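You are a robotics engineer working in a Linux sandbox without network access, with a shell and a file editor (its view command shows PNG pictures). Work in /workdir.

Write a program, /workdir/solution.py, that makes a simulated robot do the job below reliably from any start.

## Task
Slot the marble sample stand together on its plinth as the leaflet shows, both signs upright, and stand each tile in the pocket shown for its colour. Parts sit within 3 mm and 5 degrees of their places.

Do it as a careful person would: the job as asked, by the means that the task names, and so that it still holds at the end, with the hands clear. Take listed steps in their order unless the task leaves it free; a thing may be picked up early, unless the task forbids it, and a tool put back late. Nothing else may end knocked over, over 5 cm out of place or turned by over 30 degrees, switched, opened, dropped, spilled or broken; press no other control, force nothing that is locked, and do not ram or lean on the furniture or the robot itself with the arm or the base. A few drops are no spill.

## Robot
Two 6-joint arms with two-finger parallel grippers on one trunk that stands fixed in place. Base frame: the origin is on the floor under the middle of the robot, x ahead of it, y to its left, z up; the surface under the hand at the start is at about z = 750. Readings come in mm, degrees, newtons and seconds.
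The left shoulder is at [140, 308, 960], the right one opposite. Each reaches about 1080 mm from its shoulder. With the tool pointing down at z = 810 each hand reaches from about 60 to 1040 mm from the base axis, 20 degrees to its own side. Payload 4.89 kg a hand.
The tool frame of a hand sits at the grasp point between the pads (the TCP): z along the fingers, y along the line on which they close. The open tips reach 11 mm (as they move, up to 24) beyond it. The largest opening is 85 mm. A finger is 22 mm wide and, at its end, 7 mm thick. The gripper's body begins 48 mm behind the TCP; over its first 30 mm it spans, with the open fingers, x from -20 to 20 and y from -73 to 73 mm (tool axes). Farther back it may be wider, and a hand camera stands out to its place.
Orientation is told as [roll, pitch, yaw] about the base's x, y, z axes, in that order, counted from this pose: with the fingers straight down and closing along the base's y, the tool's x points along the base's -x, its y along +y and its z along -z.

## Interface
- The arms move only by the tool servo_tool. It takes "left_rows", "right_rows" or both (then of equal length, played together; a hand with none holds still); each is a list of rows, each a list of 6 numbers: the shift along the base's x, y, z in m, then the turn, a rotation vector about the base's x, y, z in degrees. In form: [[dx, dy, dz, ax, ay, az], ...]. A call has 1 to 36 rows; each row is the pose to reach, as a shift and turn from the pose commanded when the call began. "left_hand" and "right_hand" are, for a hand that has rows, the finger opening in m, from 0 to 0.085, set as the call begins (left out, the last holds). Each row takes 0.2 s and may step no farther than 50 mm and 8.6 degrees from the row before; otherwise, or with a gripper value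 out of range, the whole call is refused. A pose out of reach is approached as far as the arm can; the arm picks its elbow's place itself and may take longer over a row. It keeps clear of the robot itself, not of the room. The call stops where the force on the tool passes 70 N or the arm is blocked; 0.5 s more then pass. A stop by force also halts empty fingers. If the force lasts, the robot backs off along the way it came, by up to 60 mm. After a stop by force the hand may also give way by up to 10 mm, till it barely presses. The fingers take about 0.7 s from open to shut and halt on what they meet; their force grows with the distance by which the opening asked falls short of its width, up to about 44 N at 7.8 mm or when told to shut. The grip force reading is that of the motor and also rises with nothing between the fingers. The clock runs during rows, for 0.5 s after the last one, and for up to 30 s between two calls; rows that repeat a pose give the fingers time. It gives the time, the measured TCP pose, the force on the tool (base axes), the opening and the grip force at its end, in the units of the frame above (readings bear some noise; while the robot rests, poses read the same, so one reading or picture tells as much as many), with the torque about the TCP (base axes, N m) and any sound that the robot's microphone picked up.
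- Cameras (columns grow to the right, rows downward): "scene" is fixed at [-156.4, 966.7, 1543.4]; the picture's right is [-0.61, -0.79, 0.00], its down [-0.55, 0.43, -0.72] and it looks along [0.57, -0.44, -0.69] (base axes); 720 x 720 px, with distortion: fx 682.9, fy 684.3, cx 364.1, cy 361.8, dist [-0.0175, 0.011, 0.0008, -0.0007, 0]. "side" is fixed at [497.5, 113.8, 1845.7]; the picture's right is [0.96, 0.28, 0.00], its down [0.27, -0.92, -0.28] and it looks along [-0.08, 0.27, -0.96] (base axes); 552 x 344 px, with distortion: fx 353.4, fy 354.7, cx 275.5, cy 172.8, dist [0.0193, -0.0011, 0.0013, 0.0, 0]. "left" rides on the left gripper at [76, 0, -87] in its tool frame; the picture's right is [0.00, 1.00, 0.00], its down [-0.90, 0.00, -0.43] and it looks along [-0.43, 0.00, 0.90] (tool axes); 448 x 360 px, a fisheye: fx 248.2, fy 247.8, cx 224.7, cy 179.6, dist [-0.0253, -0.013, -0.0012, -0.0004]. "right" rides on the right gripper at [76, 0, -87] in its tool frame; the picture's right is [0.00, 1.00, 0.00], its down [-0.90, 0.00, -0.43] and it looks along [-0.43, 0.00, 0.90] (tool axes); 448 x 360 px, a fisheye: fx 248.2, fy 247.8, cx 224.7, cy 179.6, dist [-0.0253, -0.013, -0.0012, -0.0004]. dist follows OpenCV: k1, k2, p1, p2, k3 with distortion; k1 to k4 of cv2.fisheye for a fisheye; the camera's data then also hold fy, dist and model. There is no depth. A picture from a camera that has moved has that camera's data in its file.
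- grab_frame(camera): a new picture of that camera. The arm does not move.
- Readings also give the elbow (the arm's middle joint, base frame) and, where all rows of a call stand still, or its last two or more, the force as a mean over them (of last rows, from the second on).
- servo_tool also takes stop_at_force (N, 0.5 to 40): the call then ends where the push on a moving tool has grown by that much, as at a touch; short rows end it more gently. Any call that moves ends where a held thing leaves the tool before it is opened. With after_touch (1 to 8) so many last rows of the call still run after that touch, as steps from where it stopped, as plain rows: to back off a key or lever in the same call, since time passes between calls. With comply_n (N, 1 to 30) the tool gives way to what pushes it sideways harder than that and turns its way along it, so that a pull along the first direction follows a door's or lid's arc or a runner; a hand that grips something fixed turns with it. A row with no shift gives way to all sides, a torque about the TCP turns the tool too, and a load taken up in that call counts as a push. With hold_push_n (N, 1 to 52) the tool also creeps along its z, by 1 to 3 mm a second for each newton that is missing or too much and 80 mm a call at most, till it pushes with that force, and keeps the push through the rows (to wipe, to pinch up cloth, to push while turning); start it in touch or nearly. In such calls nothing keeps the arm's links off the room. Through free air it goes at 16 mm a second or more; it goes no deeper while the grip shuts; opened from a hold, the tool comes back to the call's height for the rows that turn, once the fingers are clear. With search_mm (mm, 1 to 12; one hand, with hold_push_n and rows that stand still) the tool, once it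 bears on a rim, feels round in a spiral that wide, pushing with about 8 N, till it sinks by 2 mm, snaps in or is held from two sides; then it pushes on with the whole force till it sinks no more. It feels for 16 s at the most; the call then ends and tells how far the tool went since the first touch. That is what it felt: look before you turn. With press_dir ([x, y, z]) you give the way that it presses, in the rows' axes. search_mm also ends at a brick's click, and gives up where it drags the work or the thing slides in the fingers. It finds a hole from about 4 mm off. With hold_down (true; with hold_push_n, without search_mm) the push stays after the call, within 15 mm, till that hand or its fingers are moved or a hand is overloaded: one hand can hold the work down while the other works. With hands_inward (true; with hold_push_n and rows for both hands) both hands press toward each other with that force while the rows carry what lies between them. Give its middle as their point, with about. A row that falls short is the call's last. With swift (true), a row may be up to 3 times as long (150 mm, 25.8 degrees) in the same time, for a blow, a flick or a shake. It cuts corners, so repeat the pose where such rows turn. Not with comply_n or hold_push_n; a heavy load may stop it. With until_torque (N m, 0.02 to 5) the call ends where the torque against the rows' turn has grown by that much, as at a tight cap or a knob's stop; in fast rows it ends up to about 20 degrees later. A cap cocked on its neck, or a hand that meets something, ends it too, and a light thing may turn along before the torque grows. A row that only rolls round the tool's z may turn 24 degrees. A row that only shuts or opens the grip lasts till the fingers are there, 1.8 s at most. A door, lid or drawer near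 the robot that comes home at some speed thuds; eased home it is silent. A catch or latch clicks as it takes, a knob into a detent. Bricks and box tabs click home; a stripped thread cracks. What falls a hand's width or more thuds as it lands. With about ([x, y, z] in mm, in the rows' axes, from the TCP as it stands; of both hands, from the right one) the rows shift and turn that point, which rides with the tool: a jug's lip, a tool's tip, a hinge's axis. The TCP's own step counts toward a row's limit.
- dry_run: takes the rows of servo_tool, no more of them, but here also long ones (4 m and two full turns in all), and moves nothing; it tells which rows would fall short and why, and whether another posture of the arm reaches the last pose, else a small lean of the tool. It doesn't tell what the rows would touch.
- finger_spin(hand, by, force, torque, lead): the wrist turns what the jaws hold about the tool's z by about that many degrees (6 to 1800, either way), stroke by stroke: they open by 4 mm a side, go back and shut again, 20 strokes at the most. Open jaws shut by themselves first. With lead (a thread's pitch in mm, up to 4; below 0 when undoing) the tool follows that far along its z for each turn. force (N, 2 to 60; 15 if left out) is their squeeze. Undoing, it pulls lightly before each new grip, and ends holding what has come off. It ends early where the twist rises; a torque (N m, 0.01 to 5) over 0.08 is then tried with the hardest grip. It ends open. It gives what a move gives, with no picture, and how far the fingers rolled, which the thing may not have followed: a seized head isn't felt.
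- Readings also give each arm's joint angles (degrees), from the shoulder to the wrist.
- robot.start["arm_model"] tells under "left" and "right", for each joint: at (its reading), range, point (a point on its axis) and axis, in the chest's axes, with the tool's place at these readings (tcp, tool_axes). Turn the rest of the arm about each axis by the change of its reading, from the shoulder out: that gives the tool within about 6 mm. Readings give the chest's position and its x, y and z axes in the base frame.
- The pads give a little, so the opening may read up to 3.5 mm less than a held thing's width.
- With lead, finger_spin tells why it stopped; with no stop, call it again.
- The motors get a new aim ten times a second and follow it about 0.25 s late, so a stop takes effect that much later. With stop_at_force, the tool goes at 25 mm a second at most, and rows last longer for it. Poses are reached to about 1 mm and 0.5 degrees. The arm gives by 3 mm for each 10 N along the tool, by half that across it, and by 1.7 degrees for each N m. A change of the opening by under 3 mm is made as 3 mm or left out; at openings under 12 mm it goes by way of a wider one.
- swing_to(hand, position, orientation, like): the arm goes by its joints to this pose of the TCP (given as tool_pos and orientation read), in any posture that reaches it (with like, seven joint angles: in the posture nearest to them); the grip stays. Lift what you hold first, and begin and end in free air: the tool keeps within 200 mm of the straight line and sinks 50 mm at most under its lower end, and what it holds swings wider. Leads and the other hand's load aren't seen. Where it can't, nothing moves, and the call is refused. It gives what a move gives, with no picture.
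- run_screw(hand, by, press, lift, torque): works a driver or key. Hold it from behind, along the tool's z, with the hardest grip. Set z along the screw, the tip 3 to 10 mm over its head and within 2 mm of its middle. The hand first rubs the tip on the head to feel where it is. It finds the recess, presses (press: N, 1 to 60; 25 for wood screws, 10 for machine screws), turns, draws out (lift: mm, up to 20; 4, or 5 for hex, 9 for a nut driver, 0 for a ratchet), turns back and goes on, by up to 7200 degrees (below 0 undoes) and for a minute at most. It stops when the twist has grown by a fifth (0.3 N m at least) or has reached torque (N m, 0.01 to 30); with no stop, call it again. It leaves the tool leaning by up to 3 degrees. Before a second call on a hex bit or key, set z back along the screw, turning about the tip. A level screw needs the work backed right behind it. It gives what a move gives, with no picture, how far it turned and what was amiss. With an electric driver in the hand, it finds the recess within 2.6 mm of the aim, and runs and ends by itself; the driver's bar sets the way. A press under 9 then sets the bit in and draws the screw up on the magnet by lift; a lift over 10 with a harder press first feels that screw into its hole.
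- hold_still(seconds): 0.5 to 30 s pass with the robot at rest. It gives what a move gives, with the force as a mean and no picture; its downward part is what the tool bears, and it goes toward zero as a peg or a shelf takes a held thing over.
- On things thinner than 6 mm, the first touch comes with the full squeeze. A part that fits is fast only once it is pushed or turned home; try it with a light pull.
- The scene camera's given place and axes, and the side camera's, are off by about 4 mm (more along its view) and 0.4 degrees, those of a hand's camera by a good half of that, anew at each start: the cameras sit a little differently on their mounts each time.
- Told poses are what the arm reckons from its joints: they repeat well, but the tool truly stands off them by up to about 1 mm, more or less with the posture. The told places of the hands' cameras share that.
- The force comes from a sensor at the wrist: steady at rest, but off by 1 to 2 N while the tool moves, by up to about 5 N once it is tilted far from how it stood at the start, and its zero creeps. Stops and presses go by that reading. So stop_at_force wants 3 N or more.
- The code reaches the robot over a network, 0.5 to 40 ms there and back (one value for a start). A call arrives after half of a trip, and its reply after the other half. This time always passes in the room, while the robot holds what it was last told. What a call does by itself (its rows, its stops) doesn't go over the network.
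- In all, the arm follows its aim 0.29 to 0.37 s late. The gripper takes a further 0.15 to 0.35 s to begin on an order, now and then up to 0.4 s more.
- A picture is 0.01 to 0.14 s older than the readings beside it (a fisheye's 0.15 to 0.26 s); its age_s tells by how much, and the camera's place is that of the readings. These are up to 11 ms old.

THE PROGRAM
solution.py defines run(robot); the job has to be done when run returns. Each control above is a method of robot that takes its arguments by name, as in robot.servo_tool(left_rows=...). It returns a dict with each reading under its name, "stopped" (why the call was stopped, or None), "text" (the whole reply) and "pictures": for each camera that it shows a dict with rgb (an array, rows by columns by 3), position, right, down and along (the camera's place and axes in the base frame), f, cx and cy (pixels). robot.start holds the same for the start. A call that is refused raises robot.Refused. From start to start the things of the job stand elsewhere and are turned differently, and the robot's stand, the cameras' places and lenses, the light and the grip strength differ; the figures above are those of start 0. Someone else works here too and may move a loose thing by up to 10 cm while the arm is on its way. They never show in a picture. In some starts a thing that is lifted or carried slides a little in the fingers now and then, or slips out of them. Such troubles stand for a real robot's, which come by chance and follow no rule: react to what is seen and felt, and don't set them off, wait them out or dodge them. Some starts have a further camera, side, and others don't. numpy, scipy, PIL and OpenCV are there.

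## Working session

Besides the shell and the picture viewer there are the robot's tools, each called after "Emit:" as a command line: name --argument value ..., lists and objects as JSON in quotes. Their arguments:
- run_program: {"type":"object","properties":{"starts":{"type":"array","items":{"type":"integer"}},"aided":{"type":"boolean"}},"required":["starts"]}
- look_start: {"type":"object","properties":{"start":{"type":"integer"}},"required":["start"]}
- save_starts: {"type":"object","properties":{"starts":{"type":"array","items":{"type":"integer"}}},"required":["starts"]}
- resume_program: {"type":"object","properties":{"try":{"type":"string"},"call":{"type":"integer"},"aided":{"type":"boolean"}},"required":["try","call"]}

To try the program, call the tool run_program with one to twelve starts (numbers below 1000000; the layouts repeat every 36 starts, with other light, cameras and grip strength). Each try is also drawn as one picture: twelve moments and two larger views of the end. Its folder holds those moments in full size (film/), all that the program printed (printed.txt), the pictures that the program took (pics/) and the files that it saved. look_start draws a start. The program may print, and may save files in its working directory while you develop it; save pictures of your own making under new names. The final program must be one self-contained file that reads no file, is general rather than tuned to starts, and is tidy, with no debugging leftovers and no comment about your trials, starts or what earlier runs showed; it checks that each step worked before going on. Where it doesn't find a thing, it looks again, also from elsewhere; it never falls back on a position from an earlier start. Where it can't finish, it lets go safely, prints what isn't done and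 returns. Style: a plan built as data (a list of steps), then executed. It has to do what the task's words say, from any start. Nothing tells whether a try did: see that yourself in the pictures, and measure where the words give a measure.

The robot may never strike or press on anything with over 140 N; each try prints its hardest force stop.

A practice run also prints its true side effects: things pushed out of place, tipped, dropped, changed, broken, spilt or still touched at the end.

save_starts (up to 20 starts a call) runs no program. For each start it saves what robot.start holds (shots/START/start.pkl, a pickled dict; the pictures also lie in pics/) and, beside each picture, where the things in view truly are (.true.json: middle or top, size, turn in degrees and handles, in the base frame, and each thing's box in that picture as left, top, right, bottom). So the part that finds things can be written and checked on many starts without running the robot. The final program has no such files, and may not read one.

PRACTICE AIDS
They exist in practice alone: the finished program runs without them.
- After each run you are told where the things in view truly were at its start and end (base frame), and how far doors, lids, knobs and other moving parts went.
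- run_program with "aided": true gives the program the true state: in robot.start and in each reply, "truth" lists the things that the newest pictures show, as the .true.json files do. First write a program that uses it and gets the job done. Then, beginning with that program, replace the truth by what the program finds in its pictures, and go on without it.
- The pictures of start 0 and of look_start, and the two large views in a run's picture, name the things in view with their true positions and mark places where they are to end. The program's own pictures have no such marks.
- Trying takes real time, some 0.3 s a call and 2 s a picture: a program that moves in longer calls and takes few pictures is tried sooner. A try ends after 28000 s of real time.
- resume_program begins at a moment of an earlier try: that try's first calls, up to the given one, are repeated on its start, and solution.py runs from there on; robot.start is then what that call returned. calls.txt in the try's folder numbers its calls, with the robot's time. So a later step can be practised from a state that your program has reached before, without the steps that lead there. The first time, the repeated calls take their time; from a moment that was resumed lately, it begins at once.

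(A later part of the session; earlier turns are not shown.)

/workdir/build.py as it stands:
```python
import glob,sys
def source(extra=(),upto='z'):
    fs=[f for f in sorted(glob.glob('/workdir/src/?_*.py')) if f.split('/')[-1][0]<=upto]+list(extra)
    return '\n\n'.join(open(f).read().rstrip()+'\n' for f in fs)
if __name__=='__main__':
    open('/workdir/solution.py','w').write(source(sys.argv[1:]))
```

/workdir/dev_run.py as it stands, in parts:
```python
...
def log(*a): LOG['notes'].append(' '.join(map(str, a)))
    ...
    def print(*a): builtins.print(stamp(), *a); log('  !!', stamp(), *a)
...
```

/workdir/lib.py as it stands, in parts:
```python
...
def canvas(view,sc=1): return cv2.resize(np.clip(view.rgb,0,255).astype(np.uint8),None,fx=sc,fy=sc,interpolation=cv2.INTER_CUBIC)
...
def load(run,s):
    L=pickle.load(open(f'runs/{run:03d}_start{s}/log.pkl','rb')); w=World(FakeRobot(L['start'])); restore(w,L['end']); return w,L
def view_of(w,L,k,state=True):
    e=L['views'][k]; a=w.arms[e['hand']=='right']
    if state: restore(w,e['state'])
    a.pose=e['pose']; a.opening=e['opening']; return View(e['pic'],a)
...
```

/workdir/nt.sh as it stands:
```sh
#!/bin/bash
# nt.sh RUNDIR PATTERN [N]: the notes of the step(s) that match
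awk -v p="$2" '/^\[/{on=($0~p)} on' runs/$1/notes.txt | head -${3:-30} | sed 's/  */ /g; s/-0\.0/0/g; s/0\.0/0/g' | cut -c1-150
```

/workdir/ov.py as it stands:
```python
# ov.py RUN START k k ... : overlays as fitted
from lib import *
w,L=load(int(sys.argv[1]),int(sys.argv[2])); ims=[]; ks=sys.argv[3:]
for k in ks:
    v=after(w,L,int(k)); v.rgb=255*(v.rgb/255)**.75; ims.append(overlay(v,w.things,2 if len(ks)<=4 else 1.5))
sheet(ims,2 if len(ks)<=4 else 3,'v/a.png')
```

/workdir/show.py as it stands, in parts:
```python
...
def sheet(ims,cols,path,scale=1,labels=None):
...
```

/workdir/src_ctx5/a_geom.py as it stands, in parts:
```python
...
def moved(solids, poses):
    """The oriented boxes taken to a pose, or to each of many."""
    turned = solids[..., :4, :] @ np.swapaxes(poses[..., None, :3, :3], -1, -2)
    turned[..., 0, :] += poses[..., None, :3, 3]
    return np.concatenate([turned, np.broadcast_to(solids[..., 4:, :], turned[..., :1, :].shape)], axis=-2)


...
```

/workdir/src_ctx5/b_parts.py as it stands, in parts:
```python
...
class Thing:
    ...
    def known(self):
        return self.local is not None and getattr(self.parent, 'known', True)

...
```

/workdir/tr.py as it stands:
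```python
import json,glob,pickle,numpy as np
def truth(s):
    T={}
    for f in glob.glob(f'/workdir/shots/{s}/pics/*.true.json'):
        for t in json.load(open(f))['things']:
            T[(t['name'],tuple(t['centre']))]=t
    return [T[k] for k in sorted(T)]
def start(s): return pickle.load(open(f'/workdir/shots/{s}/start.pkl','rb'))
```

```bash
cd /workdir && ./nt.sh 014_start7 'header' 60 | grep -v 'stand 0\.[6-9]' | awk '!/give/ || n++%4==0' | cut -c1-135; ./nt.sh 014_start3 'header' 16| cut -c1-135; python ov.py 14 3 45 54 53 196
```

```text
[298s #169 v49] the header sign l final c0.4 w6 drop0 tip (35.0 0 18.0) way (0 0 -1.0)
 [306s #172 v50] confirm 0.55 (0.3 0.4 0)(0 0 -0.5) z4.0 tilt0 ERR(11.2 0.9 0)t0/0
 [307s #174 v51] confirm 0.51 (0 -0.3 0)(0 0 0.3) z4.0 tilt0 ERR(11.2 0.5 0)t0/0
 [313s #177 v51] held w6.0 F (-0.7 1.2 -0.4)
 [324s #181 v52] in hand 0.71 (-5.3 0.1 5.4)(0 -0.1 0) ERR(10.5 0.2 3.3)t3/0 ERR(5.2 0.2 -2.0)t3/0
 !! [324s #181 v52] the header sign: the header sign has slid, or its place has moved
[325s #182 v52] the header sign l final c0 w6 drop0 tip (40.1 0.1 23.7) way (0 0 -1.0)
 [327s #184 v53] in hand 0.80 (-0.8 0 0.2)(0 -0.1 0) ERR(4.4 0.1 -2.4)t3/0
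 [328s #186 v54] in hand 0.75 (0 0 0)(0 0 0) ERR(5.0 -0.1 -2.6)t3/0
 [330s #187 v54] give -0.2 F (0.7 0.5 -0.4) M (-0.6 0.8 0.1) at (-0.4 0.2 24.5 -0.4 0 18.6)
 [337s #191 v54] give 2.8 F (0.3 -0.3 3.3) M (1.4 3.9 -0.1) at (-0.5 0.3 7.3 -0.5 0.1 5.6)
 [350s #195 v54] give 0 F (0.2 -0.4 -0.5) M (0.8 0.1 -0.1) at (-0.9 -0.5 6.5 -0.9 0.1 5.1)
 [364s #199 v54] give 2.0 F (0.3 -0.3 1.5) M (0.3 3.5 0.6) at (-0.5 -0.5 3.8 -0.5 0.1 2.8)
 [372s #203 v55] in hand 0.74 (-5.0 -0.1 5.2)(0 0 0) ERR(4.5 0.1 -4.8)t0/0 ERR(-0.5 0.1 -9.9)t0/0
 !! [375s #204 v55] the header sign: the header sign does not go in
[377s #205 v55] the header sign l final c0 w6 drop0 tip (45.9 0 29.1) way (0 0 -1.0)
 [378s #207 v56] in hand 0.83 (0 0 0)(0 0 0) ERR(-0.4 0.3 -9.7)t1/0
 [379s #209 v57] in hand 0.83 (0 0 0)(0 0 0) ERR(-0.7 0 -9.9)t1/0
 [382s #210 v57] give 0.5 F (-0.8 -0.8 1.2) M (1.2 -1.2 -0.1) at (0.4 -0.3 25.3 0.3 0 19.4)
 [388s #214 v57] give 0.5 F (0.2 -1.0 0.4) M (1.6 0.6 0.2) at (-0.3 -0.5 4.6 -0.3 -0.2 5.1)
 [392s #217 v58] in hand 0.81 (0 0 0)(0 0 0) ERR(-0.4 -0.3 -10.3)t1/0
 [398s #221 v59] seat the header sign True 0.68/0.68 (0.1 -0.6 0)(0 0 -0.1) ERR(0.1 0 0.3)t0/0
[264s #154 v44] the header sign l final c0.4 w6 drop0 tip (-35.0 0 18.0) way (0 0 -1.0)
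 [270s #157 v45] confirm 0.34 gone
 !! [270s #157 v45] the header sign: the header sign is not where it was
 [302s #175 v53] seek True []
[302s #175 v53] the header sign l final c0.4 w6 drop0 tip (-35.0 0 25.0) way (0 0 -1.0)
 [306s #177 v54] confirm 0.26 gone
 !! [306s #177 v54] the header sign: the header sign is not where it was
 [334s #195 v62] seek True []
[334s #195 v62] the header sign l final c0.4 w6 drop0 tip (-35.0 0 18.0) way (0 0 -1.0)
 [344s #199 v63] confirm 0.14 gone
 !! [344s #199 v63] the header sign: the header sign is not where it was
 [375s #218 v71] seek True []
[375s #218 v71] the header sign l final c0.4 w6 drop0 tip (-35.0 0 18.0) way (0 0 -1.0)
 [379s #220 v72] confirm 0.31 gone
 !! [379s #220 v72] the header sign: the header sign is not where it was
 [408s #238 v80] seek True []
```

View /workdir/v/a.png

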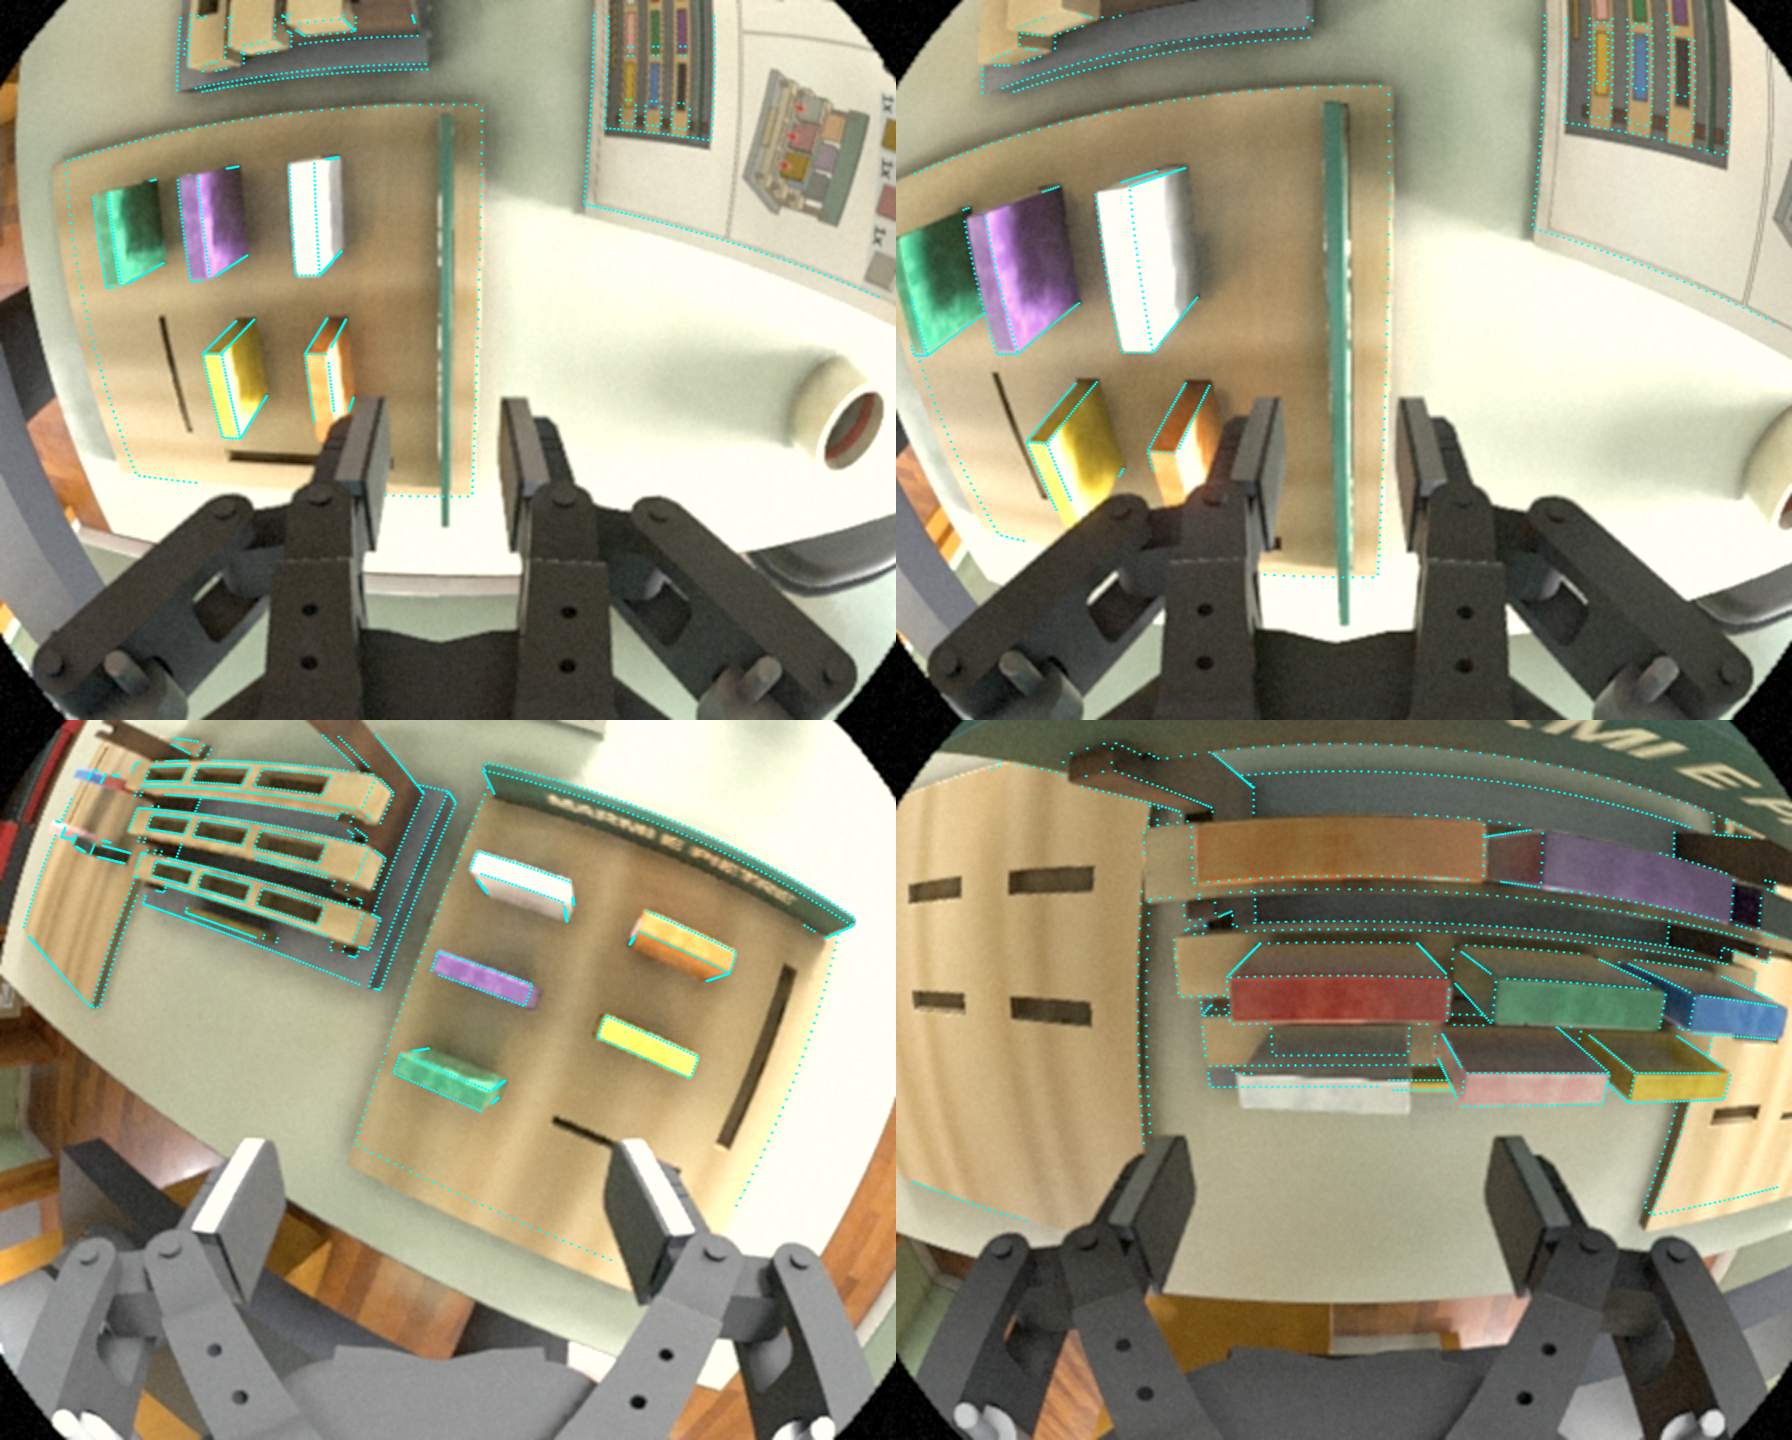

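```bash
cd /workdir && ./nt.sh 014_start3 'white' 24 | grep -v 'stand 0\.[6-9]' | cut -c1-135; grep -E 'seat' runs/014_start3/notes.txt | tail -17 | sed 's/  */ /g; s/-0\.0/0/g; s/0\.0/0/g' | cut -c1-120 | awk '/white|False|None/'; echo; ./nt.sh 014_start0 'back rail' 12 | cut -c1-135; echo; ./nt.sh 014_start2 'back rail' 100 | grep -E '^\[|!!|confirm' | grep -v 'force on' | cut -c1-125
```

```text
[793s #493 v175] the white tile l final c0.2 w54 drop0 tip (0 -3.0 30) way (0 0 -1.0)
 [796s #495 v176] confirm 0.59 (0.2 0 -0.1)(0 0 0.3) z4.0 tilt0 ERR(0.4 0 0)t0/0
 [797s #497 v177] confirm 0.69 (-0.5 0.7 0)(0 0 0.4) z4.0 tilt0 ERR(-0.1 0.7 0)t0/0
 [803s #500 v177] held w53.9 F (0.2 0.3 -1.5)
 [806s #502 v178] in hand 0.96 (0.6 0.2 0.4)(0 0.3 -0.1) ERR(-0.6 0.1 -0.8)t0/0
 [808s #504 v179] in hand 0.96 (0 0 0)(0 0.1 0) ERR(-0.3 0 -0.3)t0/0
 [810s #505 v179] give 0.2 F (-0.2 0.3 0.4) M (-0.5 -0.3 0) at (0 0 10.4 0 0.2 10.3)
 [812s #506 v179] give 0.1 F (0 0.2 0.4) M (-0.4 0.1 0.2) at (0 0 7.6 0 0.2 7.5)
 [814s #507 v179] give 0.2 F (-0.1 0.2 0.4) M (-0.4 -0.1 0.3) at (-0.1 0.1 -0.3 -0.1 0.3 -0.4)
 [814s #508 v180] in hand 0.87 (-0.2 0 0)(0 -1.7 0) ERR(-0.5 0 -0.1)t0/0 ERR(-0.5 0.8 0)t0/2
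 [817s #511 v181] seat the white tile True 0.85/0.85 (0.8 -0.7 0)(0 0 0.1) ERR(-0.5 -0.5 0.3)t0/0
[886s #555 v195] the white tile l final c5.2 w54 drop8 tip (0 3.0 48.0) way (0 0 -1.0)
 [901s #558 v196] confirm 0.12 gone
 !! [901s #558 v196] the white tile: the white tile is not where it was
 [935s #583 v208] seek True []
 !! [935s #583 v208] the white tile: no way is found to take the white tile
 [941s #587 v210] seek True []
 !! [941s #587 v210] the white tile: no way is found to take the white tile
 [947s #591 v212] seek True []
 !! [947s #591 v212] the white tile: no way is found to take the white tile
 [886s #555 v195] seat the white tile False 0.46/0.58 (0.5 -1.3 12.9)(0.9 -0.6 0.1) ERR(2.4 -1.3 9.7)t6/1

[234s #127 v38] the back rail l STAGE c7.1 w25 drop0 tip (33.0 0 12.5) way (0.6 -0.8 0)
 [239s #129 v39] confirm 0.62 (0.4 -0.3 2.4)(1.0 0 0) z4.6 tilt4.4 ERR(4.9 6.7 -0.6)t90/4
 [241s #131 v40] confirm 0.24 gone
 !! [241s #131 v40] the back rail: the rail is not where it was
 [247s #135 v42] seek True []
[247s #135 v42] the back rail l STAGE c7.7 w25 drop0 tip (33.0 0 12.5) way (0.6 -0.8 0)
 [255s #138 v43] confirm 0.86 (0.4 -0.4 -0.3)(-0.6 -0.1 -0.2) z0 tilt0 ERR(0.6 0 0.7)t90/0
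 [256s #140 v44] confirm 0.84 (0 0 0)(0 -0.1 0) z0 tilt0 ERR(0.6 0 0.7)t90/0
 [261s #143 v44] held w24.8 F (0.3 1.1 0.1)
 [266s #145 v45] in hand 0.88 (-0.1 0 -0.2)(0 0 0) ERR(-1.2 0.5 0.1)t90/0
 [266s #145 v45] stand 0.87 (-1.0 -0.5 -0.6)(0 0.1 0)
 [268s #147 v46] in hand 0.89 (0 0.1 -0.1)(0 0 0) ERR(-0.6 0.5 0.4)t90/0

[261s #138 v40] the back rail l STAGE c502.4 w25 drop0 tip (33.0 0 12.5) way (0 -1.0 0)
 [267s #140 v41] confirm 0.81 (-0.4 -0.1 0)(0 -0.1 0) z0 tilt0 ERR(0.1 0 0.8)t90/0
 [268s #142 v42] confirm 0.89 (0 0 0.3)(0 0 0) z0 tilt0 ERR(0.1 0 1.2)t90/0
[287s #153 v44] the back rail l STAGE c501.6 w25 drop0 tip (33.0 -3.0 12.5) way (0.1 -1.0 0)
 [290s #155 v45] confirm 0.74 (0.3 0 0.6)(0 0.1 0) z0 tilt0 ERR(0.5 0 0.1)t90/0
 [291s #157 v46] confirm 0.77 (0 0 0.1)(0 0 0) z0 tilt0 ERR(0.5 0 0.2)t90/0
[310s #168 v48] the back rail l STAGE c502.5 w25 drop0 tip (33.0 -3.0 12.5) way (0.1 -1.0 0)
 [314s #170 v49] confirm 0.76 (-0.3 0 0)(0 0.1 0) z0 tilt0 ERR(-0.6 0 -0.2)t90/0
 [315s #172 v50] confirm 0.78 (-0.2 0 0)(0 0 0) z0 tilt0 ERR(-0.8 0 -0.2)t90/0
[334s #183 v52] the back rail l STAGE c502.0 w25 drop0 tip (33.0 -3.0 12.5) way (0.1 -1.0 0)
 [337s #185 v53] confirm 0.79 (-0.2 -0.1 0.3)(0 -0.1 0) z0 tilt0 ERR(0.7 0 0)t90/0
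 [339s #187 v54] confirm 0.79 (-0.1 0 0)(0 0 0) z0 tilt0 ERR(0.6 0 -0.1)t90/0
 !! [344s #190 v54] [344s #190] stopped: stopped in row 4 (left hand): the held thing left the tool; the commanded pose is no
 !! [344s #190 v54] the back rail: the left arm was stopped: stopped in row 4 (left hand): the held thing left the tool; the 
[352s #195 v56] the back rail l STAGE c503.3 w25 drop0 tip (33.0 -3.0 12.5) way (0.1 -1.0 0)
 [361s #198 v57] confirm 0.79 (-0.4 0.4 0.6)(-0.4 0.1 -0.1) z0 tilt0 ERR(-0.5 0 -0.4)t90/0
 [362s #200 v58] confirm 0.82 (0.6 0 0)(0 0 0) z0 tilt0 ERR(0.1 0 -0.4)t90/0
 !! [378s #209 v61] the back rail: the stand did not show where it was expected
[382s #210 v61] the back rail l STAGE c502.4 w25 drop0 tip (33.5 -2.6 12.4) way (0.1 -1.0 0)
[395s #217 v63] the back rail l STAGE c501.5 w25 drop0 tip (33.0 -3.0 12.5) way (0.1 -1.0 0)
 [399s #219 v64] confirm 0.76 (0.2 -0.2 0.5)(0 0.1 0) z0 tilt0 ERR(-0.2 0 0)t90/0
 [400s #221 v65] confirm 0.73 (0.2 0 0.1)(0 0.1 0) z0 tilt0 ERR(0 0 0.1)t90/0
[417s #231 v67] the back rail l STAGE c502.9 w25 drop0 tip (33.0 -3.0 12.5) way (0.1 -1.0 0)
 [420s #233 v68] confirm 0.81 (-0.3 -0.4 0.3)(0 0.1 0) z0 tilt0 ERR(-0.3 0 -0.8)t90/0
 [422s #235 v69] confirm 0.81 (-0.2 0 0)(0 0 0) z0 tilt0 ERR(-0.4 0 -0.8)t90/0
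[437s #245 v71] the back rail l STAGE c502.6 w25 drop0 tip (33.0 -3.0 12.5) way (0.1 -1.0 0)
 [440s #247 v72] confirm 0.75 (-0.1 0 -0.2)(0 0 0) z0 tilt0 ERR(-0.1 0 0.1)t90/0
 [441s #249 v73] confirm 0.76 (-0.2 0 0)(0 0 0) z0 tilt0 ERR(-0.3 0 0.1)t90/0
[456s #259 v75] the back rail l STAGE c7.1 w25 drop0 tip (33.0 0 12.5) way (0.6 -0.8 0)
 [466s #262 v76] confirm 0.80 (-0.2 0 -0.1)(0 0.1 0) z0 tilt0 ERR(-0.7 0 -1.1)t90/0
 [467s #264 v77] confirm 0.77 (-0.2 0 0)(0 0.1 0) z0 tilt0 ERR(-0.9 0 -1.1)t90/0
```

```bash
cd /workdir && cat > raw.py <<'E'
# raw.py SCALE RUN:START:k ... : plain pictures
from lib import *
ims=[]; sc=float(sys.argv[1])
for a in sys.argv[2:]:
    r,s,k=map(int,a.split(':')); w,L=load(r,s); v=view_of(w,L,k); v.rgb=255*(v.rgb/255)**.8; ims.append(canvas(v,sc))
sheet(ims,3 if len(ims)!=4 else 2,'v/a.png')
E
python raw.py 1.4 14:7:89 14:7:90 14:1:74 14:1:79 14:0:40 14:3:191
```

```text
(no output)
```

View /workdir/v/a.png

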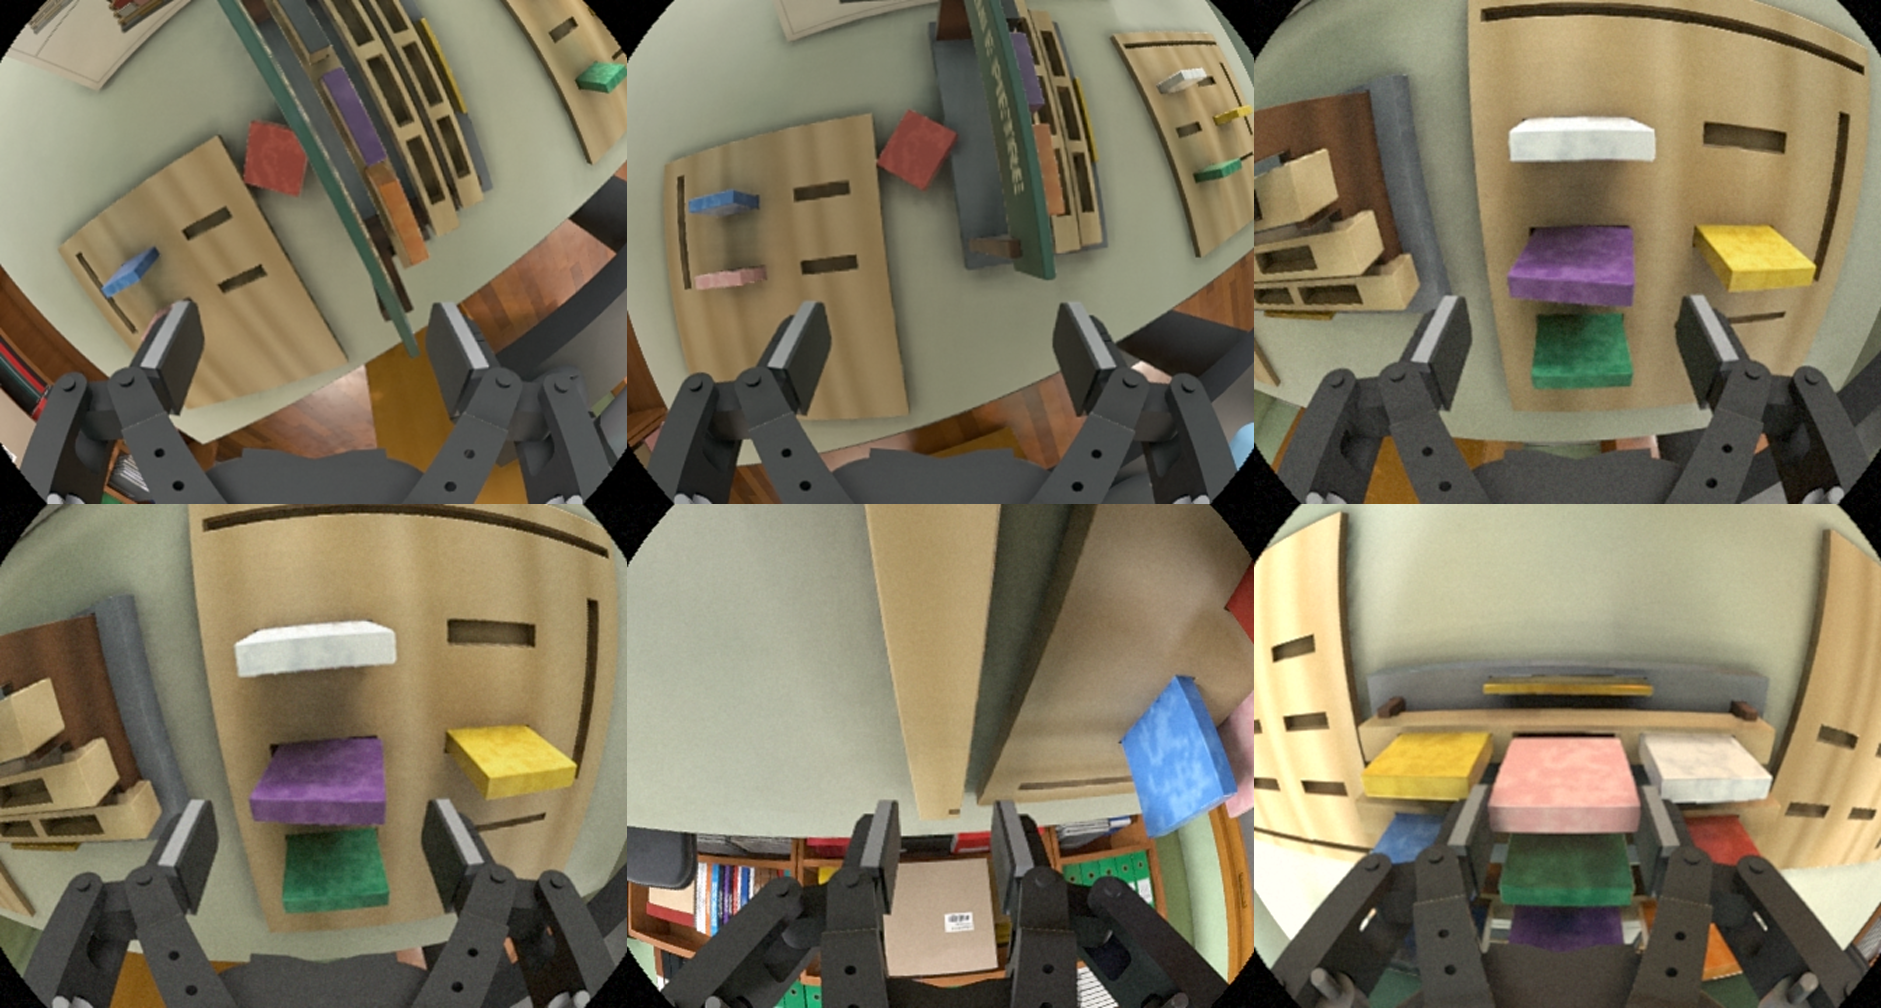

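```bash
cd /workdir && cat > _a.py <<'E'
from lib import *
w,L=load(14,3)
for k in range(180,197):
    T=[t for t in L['views'][k]['truth'] if t['name'].split()[0] in('white','pink','yellow')]
    print(k,L['views'][k]['call'],round(L['views'][k]['opening'],1),[(t['name'][0],t['centre'],t['tilt']) for t in T])
E
python _a.py | sed 's/\.0,/,/g; s/\.0\]/]/g' | tail -12; ./nt.sh 014_start3 'pink' 14 | cut -c1-135;  python raw.py 1.4 14:3:190 14:3:192 14:3:193
```

```text
185 524 53.9 [('w', [475, 454, 816], 0), ('p', [492, 704, 784], 0), ('y', [476, 322, 837], 0)]
186 528 53.9 [('w', [475, 454, 816], 0), ('p', [492, 704, 784], 0), ('y', [476, 322, 816], 0)]
187 531 78.0 [('w', [475, 454, 816], 0), ('p', [492, 704, 784], 0), ('y', [476, 322, 816], 0)]
188 534 78.0 [('w', [475, 454, 816], 0), ('p', [492, 704, 784], 0), ('y', [476, 322, 816], 0)]
189 536 78.0 [('w', [475, 454, 816], 0), ('p', [492, 704, 784], 0), ('y', [476, 322, 816], 0)]
190 542 53.9 [('w', [475, 454, 816], 0), ('p', [476, 389, 930], 0), ('y', [476, 322, 816], 0)]
191 544 53.9 [('w', [475, 454, 816], 0), ('p', [475, 388, 835], 0), ('y', [476, 322, 816], 0)]
192 548 53.9 [('w', [475, 454, 816], 0), ('p', [475, 388, 824], 1), ('y', [476, 322, 816], 0)]
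193 551 78.3 [('w', [475, 457, 819], 6), ('p', [475, 388, 816], 0), ('y', [476, 323, 816], 0)]
194 553 85.0 [('w', [475, 457, 819], 6), ('p', [475, 388, 816], 0), ('y', [476, 323, 816], 0)]
195 555 85.0 [('w', [475, 457, 819], 6), ('p', [475, 388, 816], 0), ('y', [476, 323, 816], 0)]
196 558 78.3 [('w', [475, 457, 819], 6), ('p', [475, 388, 816], 0), ('y', [476, 323, 816], 0)]
[849s #531 v187] the pink tile l final c4.6 w54 drop8 tip (0 3.0 48.0) way (0 0 -1.0)
 [857s #534 v188] confirm 0.61 (-0.1 0.1 -0.1)(0 0 -0.2) z4.0 tilt0 ERR(0.5 -0.2 0)t0/0
 [858s #536 v189] confirm 0.67 (-0.3 0 0)(0 0 -0.4) z4.0 tilt0 ERR(0.2 -0.3 0)t0/0
 [863s #539 v189] held w53.9 F (0.1 0.5 -1.2)
 [870s #542 v190] in hand 0.94 (-0.2 0.1 -0.1)(-0.1 0.3 -0.1) ERR(-0.2 -0.5 0.3)t0/0
 [870s #542 v190] stand 0.84 (0.4 0 -0.5)(0 0 0)
 [872s #544 v191] in hand 0.95 (-0.1 0 0.1)(0 0.1 0) ERR(-0.5 0.2 0.6)t0/0
 [872s #544 v191] stand 0.78 (-0.2 0.1 0.2)(0 0 0)
 [874s #545 v191] give 0 F (0 -0.1 0.1) M (0.2 0.1 0) at (-0.1 -0.1 10.4 -0.1 -0.3 10.2)
 [876s #546 v191] give 0.2 F (0.3 0.2 0.5) M (-0.2 0.4 -0.1) at (0 -0.1 8.0 0 -0.3 7.8)
 [877s #547 v191] give 0.1 F (0.4 0.3 0.2) M (-0.3 0.7 0) at (0 -0.1 8.0 0 -0.3 7.8)
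 [877s #548 v192] in hand 0.83 (-0.2 0 0.1)(0 0 0) ERR(-0.5 0.5 -0.2)t1/0
 [879s #551 v193] stand 0.74 (-0.1 -0.1 0.2)(0 0.1 -0.1)
 [879s #551 v193] stand 0.74 (0 0 0)(0 0 0)
```

View /workdir/v/a.png

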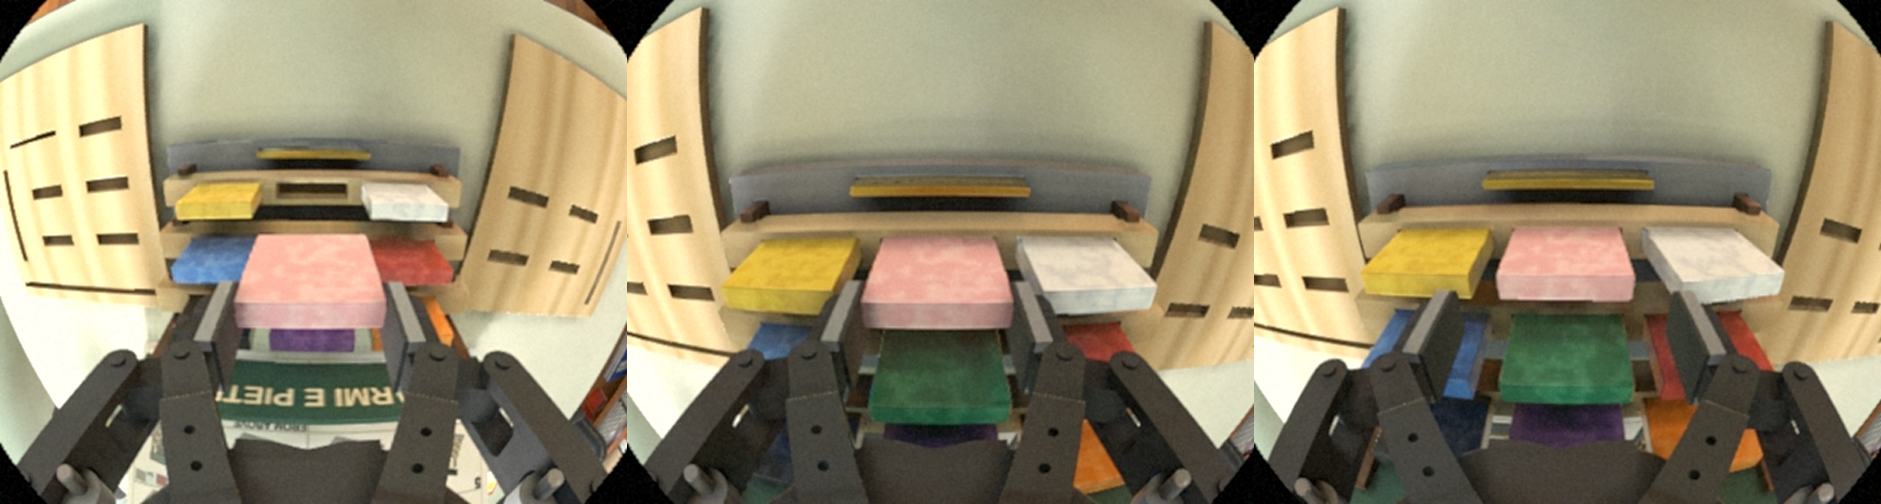

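```bash
cd /workdir && cat > moved.py <<'E'
# moved.py RUN : things whose true place changed between pictures while no hand was near
from lib import *
for f in sorted(glob.glob(f'runs/{int(sys.argv[1]):03d}_start*/log.pkl')):
    L=pickle.load(open(f,'rb')); known=[(t['name'],np.array(t['centre'],float)) for t in L['start']['truth']]; prev=None; out=[]
    for k,e in enumerate(L['views']):
        T=e['truth'] or []
        new=[t for t in T if not any(n==t['name'] and np.linalg.norm(c-t['centre'])<4 for n,c in known)]
        for t in new:
            c=np.array(t['centre'],float); hands=[e['pose'][:3,3]]+([L['views'][k-1]['pose'][:3,3]] if k else [])
            if min(np.linalg.norm(h-c) for h in hands)>110: out.append((k,t['name'][:8],t['centre'],t['tilt']))
            known.append((t['name'],c))
    print(f.split('/')[1],out)
E
python moved.py 14 | cut -c1-400
```

```text
014_start0 []
014_start1 []
014_start11 []
014_start14 []
014_start19 []
014_start2 []
014_start26 []
014_start3 []
014_start30 [(90, 'red marb', [738.0, 101.0, 756.0], 90)]
014_start5 []
014_start7 [(75, 'purple m', [562.0, 265.0, 756.0], 90), (89, 'red marb', [569.0, 506.0, 767.0], 79)]
014_start9 []
```

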